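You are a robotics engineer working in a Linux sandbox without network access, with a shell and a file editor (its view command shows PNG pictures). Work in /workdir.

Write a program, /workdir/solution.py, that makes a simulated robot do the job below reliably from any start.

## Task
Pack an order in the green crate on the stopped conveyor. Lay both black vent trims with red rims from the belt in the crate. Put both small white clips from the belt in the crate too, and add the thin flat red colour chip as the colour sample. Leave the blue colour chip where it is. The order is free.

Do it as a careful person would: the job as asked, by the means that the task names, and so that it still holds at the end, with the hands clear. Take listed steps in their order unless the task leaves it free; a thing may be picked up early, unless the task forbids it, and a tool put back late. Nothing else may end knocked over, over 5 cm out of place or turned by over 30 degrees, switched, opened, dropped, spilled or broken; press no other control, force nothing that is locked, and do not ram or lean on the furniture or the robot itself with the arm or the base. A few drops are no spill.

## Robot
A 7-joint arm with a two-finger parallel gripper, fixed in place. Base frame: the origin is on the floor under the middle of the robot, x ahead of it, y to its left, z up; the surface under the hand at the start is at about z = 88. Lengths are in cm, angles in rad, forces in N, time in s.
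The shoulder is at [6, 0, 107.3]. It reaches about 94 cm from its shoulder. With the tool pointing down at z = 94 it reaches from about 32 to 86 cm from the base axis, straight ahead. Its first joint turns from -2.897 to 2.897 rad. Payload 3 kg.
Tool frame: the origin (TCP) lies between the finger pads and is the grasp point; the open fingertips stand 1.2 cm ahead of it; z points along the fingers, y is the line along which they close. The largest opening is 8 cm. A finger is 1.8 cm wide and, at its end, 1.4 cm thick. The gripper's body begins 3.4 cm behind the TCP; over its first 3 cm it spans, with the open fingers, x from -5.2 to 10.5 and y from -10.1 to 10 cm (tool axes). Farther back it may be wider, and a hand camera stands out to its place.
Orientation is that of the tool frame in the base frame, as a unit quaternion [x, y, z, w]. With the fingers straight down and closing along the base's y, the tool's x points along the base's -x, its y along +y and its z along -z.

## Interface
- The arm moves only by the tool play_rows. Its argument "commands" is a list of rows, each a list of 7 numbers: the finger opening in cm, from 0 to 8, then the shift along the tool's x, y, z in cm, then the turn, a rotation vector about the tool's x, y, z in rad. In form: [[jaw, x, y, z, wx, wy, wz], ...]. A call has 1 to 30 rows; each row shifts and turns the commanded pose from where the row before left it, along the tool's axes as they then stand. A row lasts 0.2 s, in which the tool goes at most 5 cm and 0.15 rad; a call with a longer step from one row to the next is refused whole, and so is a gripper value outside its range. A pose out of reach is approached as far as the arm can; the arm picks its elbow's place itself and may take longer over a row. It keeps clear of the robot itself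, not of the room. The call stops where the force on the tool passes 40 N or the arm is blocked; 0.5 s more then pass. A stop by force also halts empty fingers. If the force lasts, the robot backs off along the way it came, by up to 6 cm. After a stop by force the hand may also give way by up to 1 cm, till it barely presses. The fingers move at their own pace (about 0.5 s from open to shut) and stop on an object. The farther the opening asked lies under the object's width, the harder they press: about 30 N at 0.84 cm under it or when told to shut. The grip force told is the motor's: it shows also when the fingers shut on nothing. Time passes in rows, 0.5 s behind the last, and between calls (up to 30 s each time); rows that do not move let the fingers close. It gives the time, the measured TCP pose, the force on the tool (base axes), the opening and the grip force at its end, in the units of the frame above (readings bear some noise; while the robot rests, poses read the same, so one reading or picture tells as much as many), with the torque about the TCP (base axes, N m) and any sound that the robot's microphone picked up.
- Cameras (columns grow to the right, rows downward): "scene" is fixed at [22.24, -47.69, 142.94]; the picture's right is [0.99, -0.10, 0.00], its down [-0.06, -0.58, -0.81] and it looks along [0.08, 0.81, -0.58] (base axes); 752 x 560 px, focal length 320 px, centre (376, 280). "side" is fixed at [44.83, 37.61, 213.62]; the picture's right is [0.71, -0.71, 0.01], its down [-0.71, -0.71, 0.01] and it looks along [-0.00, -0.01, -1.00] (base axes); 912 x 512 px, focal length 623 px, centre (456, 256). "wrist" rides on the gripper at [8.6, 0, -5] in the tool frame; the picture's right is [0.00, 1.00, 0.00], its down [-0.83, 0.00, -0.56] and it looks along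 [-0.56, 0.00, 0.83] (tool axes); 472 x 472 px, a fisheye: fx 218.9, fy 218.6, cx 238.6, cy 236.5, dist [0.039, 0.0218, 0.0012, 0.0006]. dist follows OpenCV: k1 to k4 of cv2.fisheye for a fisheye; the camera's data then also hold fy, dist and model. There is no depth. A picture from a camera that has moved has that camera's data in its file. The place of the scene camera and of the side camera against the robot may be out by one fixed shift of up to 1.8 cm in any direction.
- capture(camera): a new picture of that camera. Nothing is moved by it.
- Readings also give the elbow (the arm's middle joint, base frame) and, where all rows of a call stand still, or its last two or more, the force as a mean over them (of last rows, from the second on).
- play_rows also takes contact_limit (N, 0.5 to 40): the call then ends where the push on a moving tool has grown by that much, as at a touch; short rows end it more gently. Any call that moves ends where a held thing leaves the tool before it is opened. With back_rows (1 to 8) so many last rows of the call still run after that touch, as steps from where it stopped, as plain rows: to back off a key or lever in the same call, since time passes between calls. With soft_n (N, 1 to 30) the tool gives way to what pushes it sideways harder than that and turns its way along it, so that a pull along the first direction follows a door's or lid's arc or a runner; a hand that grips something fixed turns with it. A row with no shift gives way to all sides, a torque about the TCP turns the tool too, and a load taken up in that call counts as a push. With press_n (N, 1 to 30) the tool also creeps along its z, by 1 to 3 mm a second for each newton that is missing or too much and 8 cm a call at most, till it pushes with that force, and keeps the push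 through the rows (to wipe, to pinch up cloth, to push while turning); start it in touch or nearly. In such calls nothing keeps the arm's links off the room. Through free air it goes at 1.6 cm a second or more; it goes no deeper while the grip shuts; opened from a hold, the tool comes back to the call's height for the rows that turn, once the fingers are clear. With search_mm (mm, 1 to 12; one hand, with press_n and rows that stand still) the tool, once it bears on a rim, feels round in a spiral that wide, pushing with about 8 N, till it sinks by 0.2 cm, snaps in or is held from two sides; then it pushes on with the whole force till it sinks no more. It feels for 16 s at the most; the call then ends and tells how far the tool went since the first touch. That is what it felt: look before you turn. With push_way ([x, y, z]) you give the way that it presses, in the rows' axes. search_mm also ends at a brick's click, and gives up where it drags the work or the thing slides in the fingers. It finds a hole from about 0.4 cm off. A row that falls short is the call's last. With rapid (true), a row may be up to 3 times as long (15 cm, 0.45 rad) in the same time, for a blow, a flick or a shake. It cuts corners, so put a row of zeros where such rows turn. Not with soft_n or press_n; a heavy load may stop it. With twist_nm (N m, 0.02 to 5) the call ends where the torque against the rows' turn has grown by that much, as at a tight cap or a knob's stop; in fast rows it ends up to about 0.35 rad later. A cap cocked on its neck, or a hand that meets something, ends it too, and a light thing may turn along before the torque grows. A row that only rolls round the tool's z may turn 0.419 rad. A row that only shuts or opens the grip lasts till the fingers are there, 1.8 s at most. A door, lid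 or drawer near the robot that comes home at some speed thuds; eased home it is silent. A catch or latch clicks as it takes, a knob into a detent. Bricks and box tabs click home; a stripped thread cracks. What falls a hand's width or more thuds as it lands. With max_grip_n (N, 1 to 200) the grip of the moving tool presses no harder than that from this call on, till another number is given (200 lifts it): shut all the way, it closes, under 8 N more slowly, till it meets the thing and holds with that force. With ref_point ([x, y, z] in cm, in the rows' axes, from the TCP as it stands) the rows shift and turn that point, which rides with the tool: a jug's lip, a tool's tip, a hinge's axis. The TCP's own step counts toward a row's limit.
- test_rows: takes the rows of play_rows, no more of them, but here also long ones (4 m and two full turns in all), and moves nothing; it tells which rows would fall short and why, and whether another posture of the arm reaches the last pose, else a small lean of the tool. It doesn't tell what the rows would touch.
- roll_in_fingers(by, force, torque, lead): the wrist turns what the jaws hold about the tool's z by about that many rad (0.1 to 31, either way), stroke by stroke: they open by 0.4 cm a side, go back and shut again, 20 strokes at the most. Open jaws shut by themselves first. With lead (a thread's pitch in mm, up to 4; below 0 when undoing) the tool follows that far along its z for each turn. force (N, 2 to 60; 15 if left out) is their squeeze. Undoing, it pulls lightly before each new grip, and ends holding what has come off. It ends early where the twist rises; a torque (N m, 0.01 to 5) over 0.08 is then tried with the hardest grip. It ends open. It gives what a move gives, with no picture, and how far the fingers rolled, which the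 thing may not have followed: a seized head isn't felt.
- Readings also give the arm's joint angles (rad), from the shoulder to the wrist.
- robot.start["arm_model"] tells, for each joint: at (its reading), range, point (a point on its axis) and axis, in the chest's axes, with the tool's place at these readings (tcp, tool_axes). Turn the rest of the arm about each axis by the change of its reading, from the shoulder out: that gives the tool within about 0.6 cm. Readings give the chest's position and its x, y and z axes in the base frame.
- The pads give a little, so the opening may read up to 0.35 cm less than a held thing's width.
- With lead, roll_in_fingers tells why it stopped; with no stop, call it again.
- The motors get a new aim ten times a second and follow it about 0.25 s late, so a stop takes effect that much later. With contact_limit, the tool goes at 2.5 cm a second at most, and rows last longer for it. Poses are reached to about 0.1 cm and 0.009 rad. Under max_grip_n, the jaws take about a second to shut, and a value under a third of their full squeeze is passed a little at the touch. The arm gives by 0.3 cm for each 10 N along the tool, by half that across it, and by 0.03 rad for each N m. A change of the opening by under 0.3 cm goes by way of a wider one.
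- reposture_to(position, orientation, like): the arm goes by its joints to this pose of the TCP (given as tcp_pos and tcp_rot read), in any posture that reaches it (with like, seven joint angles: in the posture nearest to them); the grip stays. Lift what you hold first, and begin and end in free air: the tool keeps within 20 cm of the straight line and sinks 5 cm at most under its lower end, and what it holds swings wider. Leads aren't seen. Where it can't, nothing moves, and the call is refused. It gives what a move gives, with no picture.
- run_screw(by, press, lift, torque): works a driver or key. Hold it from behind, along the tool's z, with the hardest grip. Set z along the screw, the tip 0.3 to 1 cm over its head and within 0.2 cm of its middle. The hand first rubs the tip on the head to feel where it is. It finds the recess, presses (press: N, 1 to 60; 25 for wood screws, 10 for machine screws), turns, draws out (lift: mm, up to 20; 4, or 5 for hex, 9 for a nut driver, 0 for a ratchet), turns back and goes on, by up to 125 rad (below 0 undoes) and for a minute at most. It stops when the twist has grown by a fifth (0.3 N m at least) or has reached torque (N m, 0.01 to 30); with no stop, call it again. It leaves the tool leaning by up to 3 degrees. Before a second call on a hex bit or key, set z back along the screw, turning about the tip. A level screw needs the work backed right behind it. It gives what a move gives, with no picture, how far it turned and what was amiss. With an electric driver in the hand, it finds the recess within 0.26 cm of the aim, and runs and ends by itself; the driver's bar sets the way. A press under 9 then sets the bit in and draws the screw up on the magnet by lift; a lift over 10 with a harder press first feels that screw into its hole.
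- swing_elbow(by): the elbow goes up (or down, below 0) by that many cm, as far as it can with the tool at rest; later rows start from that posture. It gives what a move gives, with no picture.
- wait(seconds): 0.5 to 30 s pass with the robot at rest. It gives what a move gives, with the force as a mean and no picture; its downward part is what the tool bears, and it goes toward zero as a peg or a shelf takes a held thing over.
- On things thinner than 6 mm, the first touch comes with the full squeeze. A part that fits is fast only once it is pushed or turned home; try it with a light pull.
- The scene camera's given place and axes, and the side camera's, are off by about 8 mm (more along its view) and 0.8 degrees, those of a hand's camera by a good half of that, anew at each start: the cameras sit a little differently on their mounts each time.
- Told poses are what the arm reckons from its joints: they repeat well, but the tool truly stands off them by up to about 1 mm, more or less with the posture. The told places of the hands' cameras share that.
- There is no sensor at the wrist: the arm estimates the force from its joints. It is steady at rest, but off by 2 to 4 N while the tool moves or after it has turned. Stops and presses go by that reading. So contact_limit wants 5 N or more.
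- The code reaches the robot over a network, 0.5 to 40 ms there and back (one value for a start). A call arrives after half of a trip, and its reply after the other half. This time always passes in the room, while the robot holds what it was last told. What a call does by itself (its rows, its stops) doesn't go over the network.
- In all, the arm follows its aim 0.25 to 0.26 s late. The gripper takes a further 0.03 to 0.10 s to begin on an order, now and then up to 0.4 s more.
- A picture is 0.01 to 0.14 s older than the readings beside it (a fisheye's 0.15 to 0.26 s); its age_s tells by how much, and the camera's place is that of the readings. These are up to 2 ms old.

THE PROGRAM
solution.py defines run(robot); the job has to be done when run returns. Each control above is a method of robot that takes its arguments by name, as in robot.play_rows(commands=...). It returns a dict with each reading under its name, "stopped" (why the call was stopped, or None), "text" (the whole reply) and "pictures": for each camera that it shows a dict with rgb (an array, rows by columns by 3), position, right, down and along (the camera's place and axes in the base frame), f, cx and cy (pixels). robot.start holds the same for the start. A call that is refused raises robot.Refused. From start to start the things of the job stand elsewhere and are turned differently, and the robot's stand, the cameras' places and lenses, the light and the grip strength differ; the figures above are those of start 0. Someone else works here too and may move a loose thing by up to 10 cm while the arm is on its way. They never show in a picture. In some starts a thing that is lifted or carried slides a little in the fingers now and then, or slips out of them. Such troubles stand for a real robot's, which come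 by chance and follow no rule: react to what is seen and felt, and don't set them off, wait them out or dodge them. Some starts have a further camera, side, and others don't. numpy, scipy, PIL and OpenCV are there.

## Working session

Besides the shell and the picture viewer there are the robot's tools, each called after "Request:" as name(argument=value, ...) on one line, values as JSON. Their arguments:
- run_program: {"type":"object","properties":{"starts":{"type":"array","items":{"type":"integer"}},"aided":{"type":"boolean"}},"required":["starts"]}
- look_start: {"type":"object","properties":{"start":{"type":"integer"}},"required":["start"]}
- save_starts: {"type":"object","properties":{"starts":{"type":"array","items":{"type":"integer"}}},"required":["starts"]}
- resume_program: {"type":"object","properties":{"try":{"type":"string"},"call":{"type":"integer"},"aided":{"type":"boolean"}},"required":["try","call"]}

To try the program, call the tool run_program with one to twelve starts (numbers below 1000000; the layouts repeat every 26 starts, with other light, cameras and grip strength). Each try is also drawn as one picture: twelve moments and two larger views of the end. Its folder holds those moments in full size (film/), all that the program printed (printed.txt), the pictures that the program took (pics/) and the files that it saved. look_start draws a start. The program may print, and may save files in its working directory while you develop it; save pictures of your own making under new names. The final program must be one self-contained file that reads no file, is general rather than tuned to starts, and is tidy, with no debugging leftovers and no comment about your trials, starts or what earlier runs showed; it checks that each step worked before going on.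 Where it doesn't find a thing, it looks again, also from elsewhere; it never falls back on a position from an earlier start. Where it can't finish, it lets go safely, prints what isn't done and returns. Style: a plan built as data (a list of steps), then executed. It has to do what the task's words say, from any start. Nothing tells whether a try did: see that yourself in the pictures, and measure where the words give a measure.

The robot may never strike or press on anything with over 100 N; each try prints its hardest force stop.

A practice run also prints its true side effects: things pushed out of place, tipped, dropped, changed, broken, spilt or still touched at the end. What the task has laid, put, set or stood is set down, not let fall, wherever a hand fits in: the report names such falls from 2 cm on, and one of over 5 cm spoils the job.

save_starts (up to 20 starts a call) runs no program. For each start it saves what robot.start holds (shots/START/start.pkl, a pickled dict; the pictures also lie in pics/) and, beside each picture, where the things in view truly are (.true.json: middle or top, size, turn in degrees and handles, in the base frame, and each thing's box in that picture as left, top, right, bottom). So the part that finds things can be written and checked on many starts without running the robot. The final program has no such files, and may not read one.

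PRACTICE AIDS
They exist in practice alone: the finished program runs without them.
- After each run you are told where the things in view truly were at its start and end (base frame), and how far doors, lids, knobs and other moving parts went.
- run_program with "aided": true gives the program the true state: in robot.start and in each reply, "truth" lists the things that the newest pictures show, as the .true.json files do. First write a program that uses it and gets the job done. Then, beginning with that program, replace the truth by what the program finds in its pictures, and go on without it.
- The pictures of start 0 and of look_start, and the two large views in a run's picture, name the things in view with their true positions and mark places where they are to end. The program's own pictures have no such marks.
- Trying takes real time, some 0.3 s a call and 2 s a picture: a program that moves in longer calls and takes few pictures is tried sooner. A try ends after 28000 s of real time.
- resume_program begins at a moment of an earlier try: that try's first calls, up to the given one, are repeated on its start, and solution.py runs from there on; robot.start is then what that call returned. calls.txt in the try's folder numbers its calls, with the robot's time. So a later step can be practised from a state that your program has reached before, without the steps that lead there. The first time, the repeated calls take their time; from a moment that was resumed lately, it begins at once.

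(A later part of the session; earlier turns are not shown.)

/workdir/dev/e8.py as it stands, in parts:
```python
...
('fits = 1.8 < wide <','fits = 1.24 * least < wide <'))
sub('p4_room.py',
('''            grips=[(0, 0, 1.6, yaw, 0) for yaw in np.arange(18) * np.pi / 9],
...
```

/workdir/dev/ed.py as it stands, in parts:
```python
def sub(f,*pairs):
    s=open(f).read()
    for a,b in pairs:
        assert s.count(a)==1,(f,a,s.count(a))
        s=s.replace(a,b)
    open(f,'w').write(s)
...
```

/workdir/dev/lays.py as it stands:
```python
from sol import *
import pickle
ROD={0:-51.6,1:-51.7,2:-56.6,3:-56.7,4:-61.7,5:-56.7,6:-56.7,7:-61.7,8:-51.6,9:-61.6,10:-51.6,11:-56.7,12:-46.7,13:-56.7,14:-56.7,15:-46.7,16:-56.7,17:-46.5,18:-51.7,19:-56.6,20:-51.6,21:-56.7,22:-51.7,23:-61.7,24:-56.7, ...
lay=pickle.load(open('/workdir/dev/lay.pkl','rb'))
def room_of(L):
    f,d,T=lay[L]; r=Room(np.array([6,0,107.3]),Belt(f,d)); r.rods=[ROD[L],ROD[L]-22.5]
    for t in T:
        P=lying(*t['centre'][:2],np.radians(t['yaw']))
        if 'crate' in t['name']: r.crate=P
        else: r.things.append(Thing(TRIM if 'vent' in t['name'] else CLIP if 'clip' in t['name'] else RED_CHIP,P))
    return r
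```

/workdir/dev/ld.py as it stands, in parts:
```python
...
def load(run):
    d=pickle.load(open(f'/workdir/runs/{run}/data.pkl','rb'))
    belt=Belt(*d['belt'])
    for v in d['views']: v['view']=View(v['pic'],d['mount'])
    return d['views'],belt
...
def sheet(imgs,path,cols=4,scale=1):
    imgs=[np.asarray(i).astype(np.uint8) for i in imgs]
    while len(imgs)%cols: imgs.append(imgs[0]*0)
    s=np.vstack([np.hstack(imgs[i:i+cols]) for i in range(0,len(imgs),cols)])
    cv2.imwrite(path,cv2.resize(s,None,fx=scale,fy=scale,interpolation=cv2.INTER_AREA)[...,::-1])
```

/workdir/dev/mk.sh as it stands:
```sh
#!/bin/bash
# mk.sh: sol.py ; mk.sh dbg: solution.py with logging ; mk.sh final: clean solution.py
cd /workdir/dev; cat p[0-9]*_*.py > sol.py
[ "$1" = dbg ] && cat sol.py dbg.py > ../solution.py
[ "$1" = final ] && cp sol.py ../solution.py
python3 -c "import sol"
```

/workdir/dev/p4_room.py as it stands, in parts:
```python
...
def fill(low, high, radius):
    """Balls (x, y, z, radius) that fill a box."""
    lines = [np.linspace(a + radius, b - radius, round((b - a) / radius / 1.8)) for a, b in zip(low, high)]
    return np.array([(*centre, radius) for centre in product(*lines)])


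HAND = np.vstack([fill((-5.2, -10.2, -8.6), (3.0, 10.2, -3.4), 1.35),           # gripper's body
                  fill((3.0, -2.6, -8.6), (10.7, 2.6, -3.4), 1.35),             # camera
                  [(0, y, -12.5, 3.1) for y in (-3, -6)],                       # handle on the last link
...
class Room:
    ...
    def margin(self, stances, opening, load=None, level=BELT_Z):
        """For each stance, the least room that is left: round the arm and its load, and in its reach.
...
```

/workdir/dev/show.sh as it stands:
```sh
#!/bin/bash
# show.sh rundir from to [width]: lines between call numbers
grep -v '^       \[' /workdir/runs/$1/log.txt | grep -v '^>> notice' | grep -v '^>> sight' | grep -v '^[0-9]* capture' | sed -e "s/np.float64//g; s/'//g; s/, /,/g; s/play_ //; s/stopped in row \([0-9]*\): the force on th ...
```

```bash
cd /workdir/dev; cat > t_sheet.py <<'E'
import sys; from ld import *
run=sys.argv[1]; V,belt=load(run)
idx=[int(a) for a in sys.argv[2:]]
imgs=[]
for i in idx:
    im=V[i]['pic']['rgb'].copy(); cv2.putText(im,f"{i} n{V[i]['n']}",(5,20),0,0.7,(255,255,0),2); imgs.append(im)
    print(i,V[i]['n'],V[i]['step'],np.round(V[i]['p'],1),[(t['name'].split()[-1],t['centre'],t['yaw'],t['tilt']) for t in V[i]['truth'] or [] if 'yaw' in t and 'centre' in t and ('vent' in t['name'] or 'crate' in t['name'])])
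sheet(imgs,'/workdir/dev/s.png',cols=min(4,len(imgs)),scale=0.75 if len(imgs)>2 else 1)
E
awk '/## DROP/{f=1} f' ../runs/030_start203/log.txt | grep -E 'capture|!!|>> (locate|drag|take)' | cut -c1-60 | head -60
```

```text
!! trouble pack test drop
113 capture 21 [('clip', [59.0, 12.1, 89.5], -98.0, 0), ('cr
>> locate cpu38 vent trim[45.82 30.42]
114 capture 22 [('clip', [59.0, 12.1, 89.5], -98.0, 0), ('cr
>> take cpu41 vent trim[48.23 28.26]
>> drag cpu41 vent trim[48.23 28.26]
!! trouble drag the arm was stopped (stopped in row 10: the 
>> locate cpu42 vent trim[48.23 28.26]
121 capture 23 [('clip', [59.0, 12.1, 89.5], -98.0, 0), ('cr
>> take cpu46 vent trim[48.31 28.02]
>> drag cpu46 vent trim[48.31 28.02]
!! trouble drag the arm was stopped (stopped in row 12: the 
>> locate cpu47 vent trim[48.31 28.02]
128 capture 24 [('clip', [59.0, 12.1, 89.5], -98.0, 0), ('cr
>> take cpu51 vent trim[45.58 30.85]
131 capture 25 [('clip', [59.0, 12.1, 89.5], -98.0, 0), ('cr
133 capture 26 [('clip', [59.0, 12.1, 89.5], -98.0, 0), ('cr
>> drag cpu55 vent trim[49.47 26.45]
!! trouble drag the arm fell short of its goal
>> locate cpu60 vent trim[49.47 26.45]
168 capture 27 [('clip', [59.1, 12.1, 89.5], -98.0, 0), ('cr
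>> take cpu64 vent trim[38.41 34.04]
171 capture 28 [('clip', [59.1, 12.1, 89.5], -98.0, 0), ('cr
173 capture 29 [('clip', [59.1, 12.1, 89.5], -98.0, 0), ('cr
!! trouble take the fingertips did not come down right at th
>> locate cpu69 vent trim[39.46 33.  ]
182 capture 30 [('clip', [59.1, 12.1, 89.5], -98.0, 0), ('cr
>> take cpu74 vent trim[39.25 33.35]
185 capture 31 [('clip', [59.1, 12.1, 89.5], -98.0, 0), ('cr
!! trouble take the arm was stopped (stopped in row 12: the 
197 capture 32 [('clip', [59.1, 12.1, 89.5], -98.0, 0), ('cr
199 capture 33 [('clip', [59.1, 12.1, 89.5], -98.0, 0), ('cr
>> take cpu80 vent trim[38.26 36.21]
202 capture 34 [('clip', [59.1, 12.1, 89.5], -98.0, 0), ('cr
209 capture 35 [('clip', [59.1, 12.2, 89.5], -99.0, 0), ('cr
!! trouble take the vent trim hung askew
218 capture 36 [('clip', [59.1, 12.2, 89.5], -99.0, 0), ('cr
>> take cpu83 vent trim[38.3  36.28]
221 capture 37 [('clip', [59.1, 12.2, 89.5], -99.0, 0), ('cr
228 capture 38 [('clip', [59.2, 12.1, 89.5], -98.0, 0), ('cr
!! trouble take the vent trim hung askew
>> take cpu86 vent trim[38.14 36.23]
238 capture 39 [('clip', [59.2, 12.1, 89.5], -98.0, 0), ('cr
245 capture 40 [('clip', [59.2, 11.9, 89.5], -98.0, 0), ('cr
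!! trouble take the vent trim hung askew
>> take cpu88 vent trim[38.17 36.11]
255 capture 41 [('clip', [59.2, 11.9, 89.5], -98.0, 0), ('cr
262 capture 42 [('clip', [59.2, 11.9, 89.5], -98.0, 0), ('cr
!! trouble take the vent trim hung askew
>> take cpu91 vent trim[38.11 36.03]
270 capture 43 [('clip', [59.2, 11.9, 89.5], -98.0, 0), ('cr
277 capture 44 [('clip', [59.2, 11.9, 89.5], -98.0, 0), ('cr
!! trouble take the vent trim hung askew
>> take cpu94 vent trim[37.92 35.98]
287 capture 45 [('clip', [59.2, 11.9, 89.5], -98.0, 0), ('cr
294 capture 46 [('clip', [59.3, 11.6, 89.5], -98.0, 0), ('cr
302 capture 47 [('clip', [59.3, 11.6, 89.5], -98.0, 0), ('cr
>> take cpu99 vent trim[21.25 61.65]
305 capture 48 [('clip', [59.3, 11.6, 89.5], -98.0, 0), ('cr
311 capture 49 [('clip', [59.3, 11.6, 89.5], -98.0, 0), ('cr
```

```bash
cd /workdir/dev; cat p2_view.py | sed -n 1,75p; sed -n 1,242p p3_find.py
```

```text
# ---------------------------------------------------------------- pictures
class View:
    """A picture with its camera. mount is a correction (shift, turn) in the camera's axes."""

    def __init__(self, picture, mount=np.zeros(6)):
        self.rgb = np.asarray(picture["rgb"], np.float32)
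        self.told_place = np.array(picture["position"], float)
        axes = np.array([picture["right"], picture["down"], picture["along"]], float).T
        self.told_axes = Rotation.from_matrix(axes).as_matrix()
        self.focal = np.array([picture["f"], picture.get("fy", picture["f"])])
        self.centre = np.array([picture["cx"], picture["cy"]])
        self.fisheye = np.array(picture["dist"], float) if picture.get("model") == "fisheye" else None
        self.remount(mount)
        self.lit, self.usable = self._masks()

    def remount(self, mount):
        self.place = self.told_place + self.told_axes @ mount[:3]
        self.axes = self.told_axes @ Rotation.from_rotvec(mount[3:]).as_matrix()

    def _masks(self):
        """The pixels within the border and the lens's rim, and of those the ones clear of the fingers."""
        height, width = self.rgb.shape[:2]
        v, u = np.mgrid[:height, :width]
        lit = (u > 1) & (v > 1) & (u < width - 2) & (v < height - 2)
        if self.fisheye is None:
            return lit, lit
        x, y = (u - self.centre[0]) / self.focal[0], (v - self.centre[1]) / self.focal[1]
        lit &= (np.hypot(x, y) < 1.17) & (y < 0.62)
        return lit, lit & (y < np.where(np.abs(x) < 0.24, 0.5, 0.21))

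    def _bend(self, angle):
        return angle * (1 + sum(k * angle ** (2 * i + 2) for i, k in enumerate(self.fisheye)))

    def pixels(self, points):
        local = (np.asarray(points, float) - self.place) @ self.axes
        if self.fisheye is None:
            flat = local[..., :2] / np.maximum(local[..., 2:], 1e-3)
        else:
            off = np.linalg.norm(local[..., :2], axis=-1, keepdims=True) + 1e-9
            flat = local[..., :2] / off * self._bend(np.arctan2(off, local[..., 2:]))
        return np.clip(flat * self.focal + self.centre, -1e4, 1e4)

    def rays(self, pixels):
        flat = (np.asarray(pixels, float) - self.centre) / self.focal
        off = np.linalg.norm(flat, axis=-1, keepdims=True) + 1e-9
        if self.fisheye is None:
            angle = np.arctan(off)
        else:
            table = np.linspace(0, 1.6, 800)
            angle = np.interp(off, self._bend(table), table)
        return np.concatenate([flat / off * np.sin(angle), np.cos(angle)], -1) @ self.axes.T

    def on_plane(self, pixels, z):
        """Where the pixels' rays meet the level plane at height z."""
        rays = self.rays(pixels)
        fall = np.minimum(rays[..., 2:], -1e-3)
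        return self.place[:2] + rays[..., :2] * (z - self.place[2]) / fall

    def sample(self, image, points, mask=None):
        """The image's values where the points are seen, and whether they are in view."""
        where = self.pixels(points).astype(np.float32)
        grid = where.reshape(-1, where.shape[-2], 2)
        values = cv2.remap(image, grid, None, cv2.INTER_LINEAR)
        mask = self.usable if mask is None else mask
        seen = cv2.remap(mask.astype(np.uint8), grid, None, cv2.INTER_NEAREST) > 0
        return values.reshape(where.shape[:-1] + image.shape[2:]), seen.reshape(where.shape[:-1])

    def excess(self, channel):
        """By how many grey levels a colour channel stands above both others."""
        return self.rgb[..., channel] - np.delete(self.rgb, channel, -1).max(-1)

    def purity(self, channel):
        """The same as a share of the channel's own value, hence nearly free of the light."""
        smooth = cv2.GaussianBlur(self.rgb, (0, 0), 0.8)

RIM_POINTS = along_line(RIM_LINE, 0.7)[1:-1]
RIM_NORMALS = unit(np.gradient(RIM_POINTS, axis=0) @ turn2(np.pi / 2))


def find_chips(colour, view, belt, z=BELT_Z):
    """The poses of the chips of that colour that lie at about that height: by their edges, or else roughly."""
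    found = []
    for middle, yaw, half in chip_patches(view, colour, belt, z + 0.15):
        corners = fit_rectangle(view, view.excess(colour), middle, yaw, half, z + 0.15)
        if corners is not None:
            found.append(lying(*rectangle_pose(corners), z))
        elif np.all(half > CHIP_HALF - 0.3):
            found.append(lying(*middle, yaw, z))
    return found


def find_clips(view, belt, z=BELT_Z):
    """The poses of the clips: light, compact spots of the right size on a darker ground."""
    cell, least = 0.15, 1.45 if z == BELT_Z else 1.05       # the belt has light scuffs; the crate casts shade
    light, seen, grid = belt_map(view, 75 * np.log(view.rgb.min(-1) / 10 + 1), belt, z + 0.4, cell)
    light = cv2.GaussianBlur(light, (0, 0), 0.8)
    rise = (light - cv2.medianBlur(light.astype(np.uint8), 45)) / 75
    rise[~belt.holds(grid, 0.7)] = 0
    peak = cv2.dilate(rise, np.ones((17, 17), np.uint8))
    spots = cv2.morphologyEx((rise > np.maximum(0.4 * peak, 0.1)).astype(np.uint8), cv2.MORPH_CLOSE, np.ones((3, 3)))
    whole, found = cv2.erode(seen.astype(np.uint8), np.ones((9, 9), np.uint8)), []
    for columns, rows in map(np.transpose, blobs(spots, 0.62 * (least / cell) ** 2)):
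        hull = cv2.convexHull(grid[rows, columns].astype(np.float32))
        (narrow, wide), moments = np.sort(cv2.minAreaRect(hull)[1]), cv2.moments(hull)
        if not least < narrow < 2.7:
            continue
        middle = np.array([moments["m10"], moments["m01"]]) / moments["m00"]
        slant = np.linalg.norm(middle - view.place[:2]) / (view.place[2] - z)
        fits = 1.24 * least < wide < 3.0 + 1.2 * slant and len(rows) * cell ** 2 > 0.62 * moments["m00"]
        if fits and slant < 1.2 and whole[rows, columns].all() and is_white_spot(view, middle, z + 0.4):
            found.append(lying(*middle, 0, z))
    return found


def is_white_spot(view, middle, z):
    rings = middle + np.array([0.7, 2.0])[:, None, None] * heading(np.arange(24) * np.pi / 12)
    inner, outer = view.sample(view.rgb, at_height(rings, z))[0]
    colour, ground = np.percentile(inner, 70, axis=0), np.percentile(outer.min(-1), 60)
    return colour.min() > max(75, 0.68 * colour.max(), ground + 36)


def find_trims(view, belt, z=BELT_Z):
    """The poses of the trims that lie face up at about that height."""
    cell, size = 0.5, 28
    red, seen, grid = belt_map(view, np.clip(view.purity(RED) * 4 - 0.8, 0, 1), belt, z + RIM_Z, cell)
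    red = cv2.GaussianBlur(red * (seen & belt.holds(grid, -5)), (0, 0), 0.7)
    yaws, scores = np.radians(np.arange(0, 360, 5)), []
    for yaw in yaws:
        kernel = np.zeros((2 * size + 1,) * 2, np.float32)
        for offset, weight in ((0, 1), (1.8, -0.5), (-1.8, -0.5)):
            cells = np.round((RIM_POINTS + offset * RIM_NORMALS) @ turn2(yaw - belt.facing).T / cell).astype(int)
            np.add.at(kernel, tuple(cells.T + size), weight / len(RIM_POINTS))
        scores.append(cv2.filter2D(red, -1, kernel, borderType=cv2.BORDER_CONSTANT))
    best, which, found = np.max(scores, 0), np.argmax(scores, 0), []
    while best.max() > 0.3:
        at = np.unravel_index(best.argmax(), best.shape)
        pose, share = fit_trim(view, lying(*grid[at], yaws[which[at]], z))
        if share > 0.65:
            found.append(lying(*pose[:2, 3], yaw_of(pose), z))
        best[np.linalg.norm(grid - grid[at], axis=-1) < (11 if share > 0.65 else 4)] = 0
    return found


def fit_trim(view, pose, leeway=(5, 0.03, 0.002)):
    """Draws a trim's pose onto the red rim in the view; also gives the share of the rim that fits.

    leeway tells how far its place, its height and its tilt may be from those of the given pose.
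    """
    image = cv2.GaussianBlur(view.excess(RED), (0, 0), 0.6) / (view.rgb[..., RED] + 40)
    rim, middle = at_height(RIM_POINTS, RIM_Z), np.array([0, 0, RIM_Z])

    def moved(x):
        axes = Rotation.from_rotvec(x[3:]).as_matrix()
        return pose @ rigid(x[:3] + middle - axes @ middle, axes)

    def misfit(x):
        miss = np.sum((carried(moved(x), rim[index]) - spots) * normals[index], 1)
        return np.append(miss / 0.12, x / np.take([*leeway, leeway[0] / 10], [0, 0, 1, 2, 2, 3]))

    x = np.zeros(6)
    for reach in (2.4, 1.6, 1.4):
        across, points = np.linspace(-reach, reach, 41), carried(moved(x), rim)
        normals = unit(np.cross(np.gradient(points, axis=0), points - view.place))
        values, seen = view.sample(image, points[:, None] + across[:, None] * normals[:, None], view.lit)
        offsets = {}
        for i, row in enumerate(values):
            band = np.flatnonzero(row > 0.45 * row.max())
            whole = row.max() > 0.2 and 0 < band[0] and band[-1] < len(row) - 1
            if whole and seen[i, band[0] - 1:band[-1] + 2].all() and 0.5 < np.ptp(across[band]) < 2.0:
                offsets[i] = across[band[[0, -1]]].mean()
        if len(offsets) < 10:
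            return pose, 0.0
        index = list(offsets)
        spots = points[index] + np.array(list(offsets.values()))[:, None] * normals[index]
        x = least_squares(misfit, x, loss="soft_l1", x_scale="jac").x
    return moved(x), np.sum(np.abs(misfit(x)[:-6]) < 2.5) / len(rim)


def find_leaning_trims(view, near):
    """The poses of the trims near that pose, the best seen first; they may lie on other things or lean on a wall."""
    red = np.clip(view.purity(RED) * 4 - 0.8, 0, 1) * view.lit
    red = cv2.GaussianBlur(red, (0, 0), 2) - cv2.GaussianBlur(red, (0, 0), 7)
    places = at_height(near[:2, 3] + list(product(np.arange(-13, 13.1, 1.0), repeat=2)), BELT_Z)
    slopes = [(0, 0, 0.3), (0, 0, 2.4)] + list(product((0.25, 0.55), np.arange(8) * np.pi / 4, [0.3]))
    rim, guesses = at_height(RIM_POINTS[::2], RIM_Z), []
    for (tilt, way, rise), yaw in product(slopes, yaw_of(near) + np.linspace(-0.9, 0.9, 13)):
        axes = (Rotation.from_rotvec([0, 0, yaw]) * Rotation.from_rotvec(at_height(tilt * heading(way), 0))).as_matrix()
        poses = rigid(places + [0, 0, rise - np.min(TRIM_OUTLINE @ axes[2, :2])], axes)
        scores = view.sample(red, carried(poses, rim))[0].mean(1)
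        guesses.append((scores.max(), poses[scores.argmax()]))
    fits = [fit_trim(view, pose, leeway=(5, 2, 0.15)) for _, pose in sorted(guesses, key=lambda g: -g[0])[:16]]
    return [pose for pose, share in sorted(fits, key=lambda fit: -fit[1]) if share > 0.5]


def landmarks(view, belt):
    """Rectangles on the chips and trims that the view shows well: height, corner pixels, and diagonal if known."""
    z, half = BELT_Z + 0.15, np.array([5, 10])
    for colour in (RED, BLUE):
        for patch in chip_patches(view, colour, belt, z):
            corners = fit_rectangle(view, view.excess(colour), *patch, z)
            if corners is not None:
                yield z, view.pixels(at_height(corners, z)), np.nan
    for pose in find_trims(view, belt):
        pose, share = fit_trim(view, pose, leeway=(5, 2, 0.03))
        if share > 0.85:
            corners = carried(pose, at_height(half * SQUARE, RIM_Z))
            yield BELT_Z + RIM_Z, view.pixels(corners), 2 * np.linalg.norm(half)


def fit_mount(views, belt):
    """The hand camera's mount under which the landmarks stay put from view to view, and the misfit."""
    sightings = [(view, *landmark) for view in views for landmark in landmarks(view, belt)]
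    if len(sightings) < 6:
        return None, np.inf

    def measures(mount):
        for view in views:
            view.remount(mount)
        outlines = [(view.on_plane(pixels, z), diagonal) for view, z, pixels, diagonal in sightings]
        return np.array([[*rectangle_pose(corners), np.linalg.norm(corners[:2] - corners[2:], axis=1).mean() - diagonal]
                         for corners, diagonal in outlines])

    start = measures(np.zeros(6))
    firsts = (np.linalg.norm(start[:, None, :2] - start[:, :2], axis=-1) < 3).argmax(1)
    firsts, which = np.unique(firsts, return_inverse=True)
    ranges = np.array([np.sum((at_height(place[:2], z) - view.place) ** 2) / (view.place[2] - z)
                       for (view, z, *_), place in zip(sightings, start)])
    noise = (0.03 + 0.001 * ranges)[:, None] * np.where(np.isnan(start[:, 3:]), [1, 1, 0.2, 1], [2, 2, 0.2, 1.5])

    def misfit(x):
        miss = measures(x[:6])
        miss[:, :3] -= x[6:].reshape(-1, 3)[which]
        miss[:, 2] = wrap(miss[:, 2], np.pi)
        return np.append((miss / noise)[~np.isnan(miss)], x[:6] / [0.4, 0.4, 0.8, 0.008, 0.008, 0.008])

    x = np.append(np.zeros(6), start[firsts, :3])
    for loss in ("soft_l1", "cauchy"):
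        x = least_squares(misfit, x, loss=loss, f_scale=2.0, x_scale="jac").x
    return x[:6], np.median(np.abs(misfit(x)[:-6]))


def crate_border(view):
    """Rays along the border of what is crate green in the view; the rim is paler than the walls."""
    purity = view.purity(GREEN) * view.usable
    walls = cv2.morphologyEx((purity > 0.22).astype(np.uint8), cv2.MORPH_OPEN, np.ones((3, 3), np.uint8))
    green = cv2.dilate(walls, disc(13)) * (purity > 0.12)
    inner = cv2.erode(view.usable.astype(np.uint8), np.ones((7, 7), np.uint8))
    contours = [c[:, 0] for c in cv2.findContours(green, cv2.RETR_EXTERNAL, cv2.CHAIN_APPROX_NONE)[0]
                if cv2.contourArea(c) > 300]
    border = np.concatenate(contours + [np.zeros((0, 2), int)])[::3]
    rays = view.rays(border[inner[border[:, 1], border[:, 0]] > 0])
    return rays[rays[:, 2] < -0.35]


def fit_crate(views, belt, guess=None):
    """The crate's pose from its outline in the views, and how many of its sides bear that out."""
    borders = [crate_border(view) for view in views]
    eyes = np.concatenate([np.tile(view.place, (len(rays), 1)) for view, rays in zip(views, borders)])
    rays = np.concatenate(borders)
    hits = np.array([eyes[:, :2] + rays[:, :2] * (BELT_Z + z - eyes[:, 2:]) / rays[:, 2:] for z, *_ in CRATE_SLICES])
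    hits = hits[:, belt.holds(hits[-1], -10)]
    if hits.shape[1] < 40:
        return None, 0
    halves, radii = np.array(CRATE_SLICES)[:, None, 1:3], np.array(CRATE_SLICES)[:, 3:]

    def misfit(x):
        return (box_distance((hits - x[:2]) @ turn2(x[2]), halves - radii[..., None]) - radii).min(0)

    def settle(x):
        for scale in (3.0, 0.8, 0.25):
            fit = least_squares(misfit, x, loss="cauchy", f_scale=scale, x_scale=[1, 1, 0.05], max_nfev=25)
            x = fit.x
        return fit.cost, x

    starts = [np.append(np.median(hits[-1], 0), yaw) for yaw in np.arange(8) * np.pi / 8]
    starts += [] if guess is None else [np.append(guess[:2, 3], yaw_of(guess))]
    x = min(map(settle, starts), key=lambda fit: fit[0])[1]
    local = ((hits[-1] - x[:2]) @ turn2(x[2]))[np.abs(misfit(x)) < 0.5]
    sides = sum(np.sum((sign * local[:, axis] > CRATE_HALF[axis] - 6) &
                       (np.abs(local[:, 1 - axis]) < CRATE_HALF[1 - axis] - 5)) >= 6
                for axis in (0, 1) for sign in (-1, 1))
    return lying(*x), sides


def rod_evidence(views, belt, along):
    """For each place along the belt, how clearly a rod's dark sleeve crosses over it there."""
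    grid = belt.world(np.arange(ROD_SLEEVE + 1.5, ROD_TO - 1.5, 0.5)[:, None], along)
    cell, total, weight = along[1] - along[0], 0, 0.5
    for view in views:
        shade, seen = view.sample(np.log(view.rgb.max(-1) + 10), at_height(grid, ROD_Z))
        slant = np.linalg.norm(at_height(grid, ROD_Z)[0] - view.place, axis=-1) / (view.place[2] - ROD_Z)
        half = np.round(ROD_RADIUS * np.hypot(1, (along - belt.local(view.place)[1]) / (view.place[2] - ROD_Z))
                        / cell).astype(int)
        at = np.arange(len(along))

        def beside(image, cells):
            return image[:, np.clip(at + cells, 0, len(along) - 1)]

        edge = round(0.45 / cell)
        steps = [beside(shade, side * (half + edge)) - beside(shade, side * (half - edge)) for side in (-1, 1)]
        good = beside(seen, half + edge) & beside(seen, -half - edge) & (slant < 3)
        total = total + (np.clip(np.minimum(*steps), -0.2, 0.6) * good).mean(0)
        weight = weight + good.mean(0)
    return total / weight


def find_rods(views, belt):
    """The places along the belt at which rods cross it."""
    along = np.arange(-110, 110, 0.15)
    evidence, found = np.convolve(rod_evidence(views, belt, along), np.ones(5) / 5, "same"), []
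    while evidence.max() > 0.12:
        near = np.abs(along - along[evidence.argmax()]) < 6
        found.append(np.average(along[near], weights=np.maximum(evidence[near] - 0.7 * evidence.max(), 0)))
        evidence[near] = 0
    return found
```

```bash
cd /workdir/dev; python3 t_sheet.py 030_start203 21 23 24 26 27 28 33 34
```

```text
21 113 note_loss [ 47.4  31.6 125. ] [('crate', [62.5, 19.9, 94.0], 122.0, 0), ('trim', [21.3, 61.7, 89.0], -43.0, 0), ('trim', [45.7, 30.6, 101.0], 160.0, 0)]
23 121 locate [ 44.4  34.4 125. ] [('crate', [62.5, 19.9, 94.0], 123.0, 0), ('trim', [21.3, 61.7, 89.0], -43.0, 0), ('trim', [45.3, 30.6, 101.0], 161.0, 0)]
24 128 locate [ 51.   18.7 125. ] [('crate', [62.5, 19.9, 94.0], 123.0, 0), ('trim', [21.3, 61.7, 89.0], -43.0, 0), ('trim', [45.3, 30.7, 101.0], 160.0, 0)]
26 133 sight [ 47.2  32.1 114. ] [('crate', [62.5, 19.9, 94.0], 123.0, 0), ('trim', [21.3, 61.7, 89.0], -43.0, 0), ('trim', [45.3, 30.7, 101.0], 160.0, 0)]
27 168 locate [ 59.1  38.  125. ] [('crate', [62.7, 19.9, 94.0], 123.0, 0), ('trim', [21.3, 61.7, 89.0], -43.0, 0), ('trim', [38.5, 33.9, 94.5], 134.0, 53)]
28 171 sight [ 31.2  53.9 105.9] [('crate', [62.7, 19.9, 94.0], 123.0, 0), ('trim', [21.3, 61.7, 89.0], -43.0, 0), ('trim', [38.5, 33.9, 94.5], 134.0, 53)]
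33 199 look_at_crate [ 64.7  20.6 124.8] [('crate', [62.7, 19.9, 94.0], 123.0, 0), ('trim', [21.3, 61.7, 89.0], -43.0, 0), ('trim', [38.3, 36.4, 89.0], 144.0, 0)]
34 202 sight [ 43.3  45.6 106.1] [('crate', [62.7, 19.9, 94.0], 123.0, 0), ('trim', [21.3, 61.7, 89.0], -43.0, 0), ('trim', [38.3, 36.4, 89.0], 144.0, 0)]
```

View /workdir/dev/s.png

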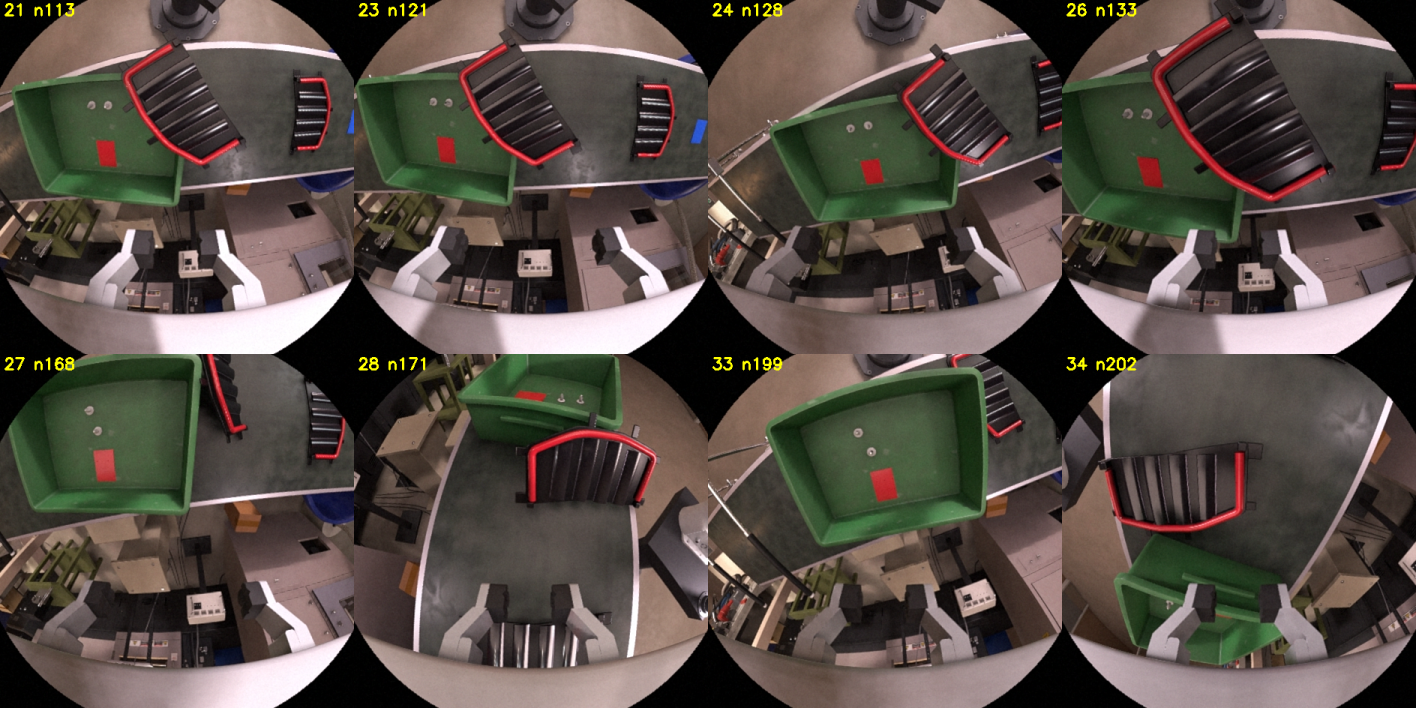

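```bash
cd /workdir/dev; ./show.sh 030_start203 168 197 150; ./show.sh 030_start201 183 200 150 | head -40
```

```text
169 2  t384 [59.1,37.93,125.03] F [-1.8,-0.3,-2.0] gap 2.57 0.0   
170 23  t389 [31.19,53.87,105.92] F [-1.6,-0.5,-0.3] gap 2.57 0.1   
   at True [39.46 32.93 93.68] crate [23.39 12.59] yaw 135 tilt 52 True
172 3  t393 [32.78,51.66,106.04] F [-1.6,-0.2,-0.4] gap 2.57 0.1   
   at True [39.46 33.   93.73] crate [23.44 12.55] yaw 135 tilt 53 True
174 1  t397 [32.77,51.81,105.92] F [-2.4,0.1,-0.7] gap 2.57 0.1   
175 15 9 t400 [37.38,48.15,101.36] F [0.2,-2.8,0.8] gap 2.57 0.0   
176 15 9 t404 [42.07,44.53,96.64] F [-0.9,2.8,-1.5] gap 2.57 0.1   
177 7 9 t406 [43.84,42.95,94.79] F [0.0,0.6,0.9] gap 2.57 0.2   
178 23 5.5 t408 [44.23,42.72,94.45] F [1.2,-0.5,1.0] gap 2.57 0.2 TOUCH8
179 19 5.5 t409 [44.22,42.71,94.45] F [-1.4,0.5,0.7] gap 2.57 0.0 TOUCH4
!! trouble take the fingertips did not come down right at the vent trim
180 10  t412 [32.9,51.81,105.91] F [-0.6,0.0,-2.6] gap 2.57 0.1   
>> pack vent trim 2 11
>> locate vent trim[39.46 33.  ]
181 23  t417 [40.83,34.41,125.09] F [-2.8,2.7,-0.5] gap 2.57 0.0   
   crate [62.76 19.99] 122.2
   at True [39.25 33.35 93.87] crate [23.82 12.8 ] yaw 135 tilt 52 False
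>> take vent trim[39.25 33.35]
183 2  t422 [40.81,34.44,125.09] F [-2.4,1.7,-0.4] gap 2.57 0.0   
184 23  t427 [32.45,52.09,106.07] F [-0.3,-0.1,0.0] gap 2.57 0.0   
   at True [39.35 32.95 93.72] crate [23.43 12.93] yaw 135 tilt 53 True
186 1  t431 [32.3,52.07,105.94] F [-0.9,0.4,-0.3] gap 2.57 0.0   
187 16 9 t434 [36.91,48.34,101.33] F [-0.3,-0.1,-1.3] gap 2.57 0.2   
188 16 9 t438 [41.65,44.64,96.7] F [1.8,-1.1,1.6] gap 2.57 0.1   
189 7 9 t440 [43.52,43.12,94.84] F [-2.3,1.3,-1.4] gap 2.57 0.0   
190 24 5.5 t443 [44.12,42.67,94.34] F [1.9,-0.3,-0.4] gap 2.57 0.1 TOUCH11
191 17 5.5 t444 [44.11,42.66,94.33] F [-1.0,0.3,0.9] gap 2.57 0.1 TOUCH4
192 2  t445 [44.09,42.66,94.35] F [-1.0,0.2,0.8] gap 1.3 41.5   
193 18  t448 [37.29,48.02,100.87] F [-1.3,0.6,0.3] gap 0.0 32.0 stopped in row 12: the held thing left the tool; the commanded pose is now the measure
!! trouble take the arm was stopped (stopped in row 12: the held thing left the tool)
>> note_loss cpu76
194 6  t450 [32.41,52.04,105.89] F [-2.0,1.1,0.1] gap 0.0 31.9   
195 2  t451 [32.43,52.03,105.92] F [-2.0,0.8,-0.4] gap 2.6 0.0   
196 21  t456 [33.78,40.14,124.98] F [-2.2,2.4,-0.3] gap 2.6 0.1   
   things [(vent ,38.26,36.21,143.3),(vent ,21.25,61.65,-43.1),(blue ,7.26,77.94,136.7)]
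>> pack vent trim 2 12
>> look_at_crate 12
183 13  t427 [43.62,18.35,105.99] F [1.1,2.0,-5.8] gap 1.3 33.5   
>> set_down 7
184 19 9 t431 [43.58,18.24,96.84] F [-1.3,0.0,-2.8] gap 1.3 33.2   
185 22 5.5 t436 [43.58,18.27,93.77] F [0.1,-0.1,-3.6] gap 1.3 33.3   
186 22 5.5 t441 [43.6,18.33,90.86] F [-0.2,-1.1,-2.2] gap 1.28 33.1   
187 22 5.5 t443 [43.57,18.22,90.43] F [-2.1,0.2,-1.8] gap 1.28 32.8 TOUCH6
188 21 5.5 t444 [43.57,18.22,90.43] F [-0.1,0.1,-1.5] gap 1.28 33.2 TOUCH3
189 2  t445 [43.59,18.23,90.44] F [0.5,0.2,1.2] gap 2.57 0.0   
190 8  t447 [43.62,18.28,105.9] F [1.2,-1.8,-0.7] gap 2.57 0.0   
>> pack vent trim 2 9
>> take vent trim[50.47 26.28]
191 2  t451 [43.62,18.28,105.88] F [1.2,-1.7,-0.6] gap 2.57 0.0   
192 1  t452 [43.69,18.42,106.06] F [0.8,-1.5,-0.8] gap 2.57 0.2   
   things [(vent ,50.59,26.26,-49.6),(blue ,16.07,67.29,136.0)]
194 1  t453 [43.5,18.32,106.06] F [1.3,-1.5,-0.3] gap 2.57 0.1   
195 8  t456 [43.72,18.27,92.73] F [1.4,-0.7,0.4] gap 2.57 0.0   
196 5 9 t457 [43.6,18.39,90.42] F [-0.1,-0.1,-0.4] gap 2.57 0.0   
197 8 5.5 t459 [43.61,18.41,89.82] F [-0.2,-0.6,0.9] gap 2.57 0.2 TOUCH8
198 2  t460 [43.58,18.39,89.86] F [-1.8,-1.8,2.3] gap 1.3 33.4   
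199 16  t464 [43.43,18.31,106.07] F [-0.3,0.2,-3.3] gap 1.3 33.4   
>> sag cpu80
   -> 0.05
>> lay m0.89 [67.54 -0.4  90.26  1.45  0.  ] 2.8
```

```bash
cd /workdir/dev; grep -n -B7 -A3 'passed its limit' ../runs/030_start201/log.txt | grep -v capture | cut -c1-420 | head -40; grep 'rods' ../runs/030_start201/log.txt; grep -E '^   crate' ../runs/030_start201/log.txt | sed -n '3p;8p;10p'
```

```text
254->> sag cpu66
256-   -> 0.23
257->> lay cpu67 m0.72 [67.5  -1.   90.23  1.45  0.  ] 2.8
258-144 play_ 25  t334 [64.07, 2.0, 105.94] F [-0.5, 0.8, -1.3] gap 1.3 33.2 q [ 0.5  0.1 -0.5  2.   0.1  1.1  1.7]   
259->> set_down cpu67 2.8
260-145 play_ 15 9 t337 [64.2, 2.12, 98.47] F [-0.5, -0.8, -3.4] gap 1.3 33.0 q [ 0.6  0.2 -0.6  2.   0.1  0.9  1.6]   
261:146 play_ 10 9 t340 [66.89, -0.45, 98.32] F [-0.3, 0.8, -4.5] gap 1.3 33.4 q [ 0.5  0.3 -0.6  1.9  0.2  0.9  1.6] stopped in row 10: the force on the tool passed its limit at 40 N (the readings are from after the stop); the commanded pose is now the measured one | time: 339.9 tcp_pos: [66.89, -0.45, 98.32] tcp_rot: [0.751, 0.661, 0.001, 0.001] wrist_force: [-0.3, 0.8, -4.5] wrist_torque: [0.14, 0.23, -0.07] finge
262:!! trouble set_down the arm was stopped (stopped in row 10: the force on the tool passed its limit at 40 N (the readings are from after the stop))
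263-147 play_ 6  t342 [64.2, 2.13, 98.6] F [1.6, -0.1, -3.9] gap 1.3 32.7 q [ 0.6  0.2 -0.6  2.   0.1  0.9  1.6]   
264-148 play_ 9  t344 [64.02, 2.04, 105.85] F [0.5, 0.8, -4.0] gap 1.3 33.3 q [ 0.6  0.1 -0.6  2.   0.1  1.1  1.7]   
265->> lay cpu67 m3.14 [43.56 18.31 89.83  2.36  0.  ] 7
--
344->> sag cpu80
346-   -> 0.05
347->> lay cpu81 m0.89 [67.54 -0.4  90.26  1.45  0.  ] 2.8
348-201 play_ 14  t468 [64.28, 2.64, 105.94] F [-0.7, 0.8, -2.6] gap 1.28 33.1 q [ 0.3  0.1 -0.2  2.   0.   1.1  1.7]   
349->> set_down cpu81 2.8
350-202 play_ 15 9 t472 [64.2, 2.76, 98.54] F [0.3, -0.4, -2.5] gap 1.28 32.7 q [ 0.3  0.2 -0.2  2.   0.1  0.9  1.7]   
351:203 play_ 10 9 t475 [67.29, -0.1, 98.37] F [-0.6, -1.1, -3.8] gap 1.3 32.8 q [ 0.2  0.3 -0.2  1.9  0.1  0.9  1.6] stopped in row 10: the force on the tool passed its limit at 40 N (the readings are from after the stop); the commanded pose is now the measured one | time: 474.6 tcp_pos: [67.29, -0.1, 98.37] tcp_rot: [0.75, 0.662, 0.0, 0.003] wrist_force: [-0.6, -1.1, -3.8] wrist_torque: [0.0, 0.47, 0.11] finger_gap
352:!! trouble set_down the arm was stopped (stopped in row 10: the force on the tool passed its limit at 40 N (the readings are from after the stop))
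353-204 play_ 6  t476 [64.2, 2.8, 98.64] F [-0.8, -1.6, -4.2] gap 1.3 33.0 q [ 0.3  0.2 -0.2  2.   0.1  0.9  1.7]   
354-205 play_ 9  t479 [64.25, 2.62, 106.0] F [-1.0, -0.5, -3.9] gap 1.3 33.0 q [ 0.3  0.1 -0.2  2.   0.   1.1  1.7]   
355->> lay cpu81 m3.06 [43.56 18.31 89.86  2.36  0.  ] 7
   belt Belt(facing=np.float64(0.7853981633974483), distance=np.float64(56.0)) rods [-56.83] mount [0. 0. 0. 0. 0. 0.]
   belt Belt(facing=np.float64(0.7853981633974483), distance=np.float64(55.75)) rods [-56.55] mount [-0.04 -0.23 -0.21 -0.    0.    0.  ]
   crate [75.02  1.8 ] 176.4
   crate [75.02  1.72] 176.4
   crate [74.87  1.54] 176.4
```

```bash
cd /workdir/dev; Q=1 ./show.sh 030_start203 133 146 200 | head -30;  ./show.sh 030_start203 160 168 200 | head -30; grep -E '^(##|!!|>> (lay|take|note_loss))' ../runs/030_start205/log.txt | sed -n 8,14p | cut -c1-120
```

```text
134 2  t332 [47.21,32.06,114.06] F [-0.7,-1.5,1.7] gap 8.0 0.0 q [ 0.9 -0.1 -0.2  2.  -0.   1.2  0. ]   
135 11  t335 [58.93,23.85,105.98] F [-1.2,-3.6,2.9] gap 8.0 0.2 q [ 0.7  0.5 -0.4  1.4  0.3  1.8  0.2]   
136 24 9 t340 [53.03,23.19,96.38] F [0.5,1.4,5.5] gap 8.0 0.1 q [ 0.8  0.4 -0.4  1.8  0.3  1.5  0.1]   
137 1 9 t341 [52.85,23.17,96.19] F [3.6,-0.7,6.9] gap 8.0 0.0 q [ 0.8  0.4 -0.4  1.8  0.3  1.5  0.1]   
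138 18 5.5 t345 [51.52,23.04,93.98] F [2.8,-1.1,-0.2] gap 8.0 0.0 q [ 0.8  0.4 -0.4  1.9  0.3  1.5  0.1]   
139 18 5.5 t347 [51.25,22.94,93.44] F [0.4,1.9,8.4] gap 8.0 0.2 q [ 0.8  0.4 -0.4  1.9  0.3  1.4  0.1] TOUCH8
140 3  t348 [50.81,22.93,92.78] F [0.5,-1.2,0.8] gap 8.0 0.1 q [ 0.8  0.4 -0.4  1.9  0.3  1.4  0.1]   
141 15  t352 [53.71,21.07,89.92] F [-19.8,2.0,23.4] gap 7.97 0.1 q [ 0.7  0.5 -0.4  1.8  0.2  1.4 -0. ]   
142 15  t356 [60.17,18.9,89.9] F [-13.8,4.7,20.3] gap 8.0 0.3 q [ 0.7  0.6 -0.4  1.6  0.2  1.5 -0.2]   
143 10  t358 [68.46,22.3,103.6] F [-1.6,-0.3,0.6] gap 8.0 0.0 q [ 0.4  1.1 -0.3  0.5  0.2  2.2 -0.1]   
144 3  t359 [68.4,22.28,103.75] F [-0.6,-1.0,-1.3] gap 8.0 0.1 q [ 0.4  1.1 -0.3  0.5  0.2  2.2 -0.1]   
145 3  t360 [68.31,22.27,103.9] F [-1.8,-0.3,-0.1] gap 8.0 0.0 q [ 0.4  1.  -0.2  0.5  0.1  2.1 -0.1]   
!! trouble drag the arm fell short of its goal
146 3  t360 [68.3,22.32,104.07] F [-0.6,0.4,-0.3] gap 8.0 0.0 q [ 0.4  1.  -0.2  0.5  0.1  2.1 -0.1]   
160 3  t371 [68.06,22.39,105.29] F [-1.4,-0.8,1.4] gap 8.0 0.1   
161 3  t372 [68.06,22.39,105.3] F [-2.0,-1.1,1.0] gap 8.0 0.0   
162 3  t373 [68.02,22.4,105.35] F [-0.5,-0.5,-0.6] gap 8.0 0.0   
163 3  t374 [68.02,22.4,105.35] F [0.0,-0.5,-0.6] gap 8.0 0.0   
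164 3  t374 [68.02,22.4,105.35] F [-0.3,-0.5,-0.6] gap 8.0 0.0   
165 3  t376 [68.03,22.42,105.36] F [-0.5,0.6,-1.9] gap 8.0 0.0   
166 3  t376 [68.04,22.41,105.48] F [0.6,0.0,-1.4] gap 8.0 0.1   
>> pack vent trim 2 10
>> locate vent trim[49.47 26.45]
167 8  t378 [59.09,37.98,125.03] F [-3.6,0.9,-3.2] gap 8.0 0.1   
   crate [62.69 20.05] 122.7
   at True [38.41 34.04 91.49] crate [24.89 12.87] yaw 134 tilt 50 False
>> take vent trim[38.41 34.04]
>> take cpu39 vent trim[47.69 39.42]
!! trouble pack the vent trim has slipped
>> note_loss cpu40
>> take cpu45 vent trim[68.45 11.63]
>> lay cpu54 m1.23 [65.64 11.72 90.22  3.95  0.  ] 2.8
>> take cpu59 vent trim[12.56 61.15]
## DROP ('trim', 1, 24) tcp [30.09  5.35] load [21.57 -1.07]
```

```bash
cd /workdir/dev; cat ed.py; cat t_plan.py
mkdir -p bak3; cp p*_*.py dbg.py bak3/
```

```text
def sub(f,*pairs):
    s=open(f).read()
    for a,b in pairs:
        assert s.count(a)==1,(f,a,s.count(a))
        s=s.replace(a,b)
    open(f,'w').write(s)
def cut(f,a,b,new):
    s=open(f).read(); i=s.index(a); j=s.index(b,i) if b else len(s)
    open(f,'w').write(s[:i]+new+s[j:])
from lays import *
import time,sys
np.set_printoptions(precision=1,suppress=True,linewidth=200)
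from multiprocessing import Pool
def one(L):
    room=room_of(L); t0=time.time(); h=plan_haul(room); txt=f'L{L} '
    if h:
        for b in h.blockers(room):
            g=plan_grasp(room,b); load=in_hand(b,g.path[-1]); room=room.without(b); p=plan_parking(h.result(room),load,b.place)
            if not p.path: txt+='PARK NONE '; continue
            n=Thing(b.kind,tool_pose(p.path[-1])@load.pose); room.things.append(n); txt+=f'PARK {b.kind.name[:4]} m{p.margin:.1f} {room.belt.local(n.place)} '
        room=h.result(room); txt+=f'haul {h.length:.0f}'
    pickle.dump(room.crate,open(f'/tmp/crate{L}.pkl','wb'))
    f=lambda v:'(%.0f,%.0f)'%tuple(room.in_crate_frame(v))
    for kind in (CLIP,CLIP,RED_CHIP,TRIM,TRIM):
        th=min(room.on_belt(kind),key=lambda t:room.outside_crate(t.place))
        g=plan_grasp(room,th,trim_packings(room) if kind is TRIM else None); room=room.without(th); load=in_hand(th,g.path[-1]*[1,1,1,1,1])
        p=plan_packing(room,load)
        if not p.path: txt+=' NONE'; continue
        r=plan_route(room,g.path[0],p.path[0],2,load); r=r.path if r.margin>0 else None
        room.packed.append(Thing(kind,tool_pose(p.path[-1])@load.pose))
        txt+=f' |{min(g.margin,2):.1f}{"L" if abs(g.path[0][4])>.01 else ""}{"LONG" if g.path[-1][2]>90.3 else ""} {p.margin:.1f}{"!%.1f"%p.merit if p.merit<0.3 else ""}'+f(room.packed[-1].place)+('v'+f(p.path[0]) if kind is not TRIM else '')+(f' r{len(r) if r else "X"}' if not r or len(r)>2 else '')
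    return txt+f' {time.time()-t0:.0f}s'
if __name__=='__main__':
  with Pool(2) as P:
    for t in P.imap(one,[int(a) for a in sys.argv[1:]] or range(26)): print(t,flush=True)
```

```bash
cd /workdir/dev; python3 - <<'E'
from ed import *
sub('p4_room.py',
("""HAND = np.vstack([fill((-5.2, -10.2, -8.6), (3.0, 10.2, -3.4), 1.35),           # gripper's body
""","""HAND = np.vstack([fill((-5.2, -10.2, -8.8), (3.0, 10.2, -3.4), 1.35),           # gripper's body
                  fill((-4.6, -8.4, -11.0), (3.6, 8.4, -8.3), 1.35),            # and its shoulders
"""))
E
./mk.sh; cat > t_hit.py <<'E'
from lays import *
room=room_of(201%26); print(room.rods, room.belt)
for s in ([66.89,-0.45,98.32,1.45,0],[67.29,-0.1,98.37,1.45,0]):
    print(replace(room,crate=None).margin([s],1.3))
E
python3 t_hit.py; grep -B3 -A1 'stopped in row 9: the force' ../runs/030_start201/log.txt | grep -v capture | cut -c1-140 | tail -12; nproc
```

```text
[-56.6, -79.1] Belt(facing=np.float64(0.7853981633974483), distance=np.float64(55.75))
[-0.52802062]
[-0.58835046]
178 play_ 13  t413 [63.58, 0.5, 105.98] F [-1.5, 0.4, -3.0] gap 1.3 33.7 q [ 0.4  0.1 -0.4  2.   0.   1.1  1.5]   
>> set_down cpu76 2.8
179 play_ 15 9 t417 [63.56, 0.34, 98.51] F [1.0, -2.6, -0.4] gap 1.3 33.3 q [ 0.4  0.2 -0.4  2.1  0.1  0.9  1.5]   
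180 play_ 9 9 t419 [66.37, -2.31, 98.45] F [-2.9, 3.2, -5.7] gap 1.3 32.5 q [ 0.3  0.3 -0.4  2.   0.1  0.9  1.4] stopped in row 9: the force
!! trouble set_down the arm was stopped (stopped in row 9: the force on the tool changed by as much as was asked)
181 play_ 6  t421 [63.53, 0.31, 98.58] F [-0.6, 1.4, -6.5] gap 1.3 33.1 q [ 0.4  0.2 -0.4  2.1  0.1  0.9  1.5]   
2
```

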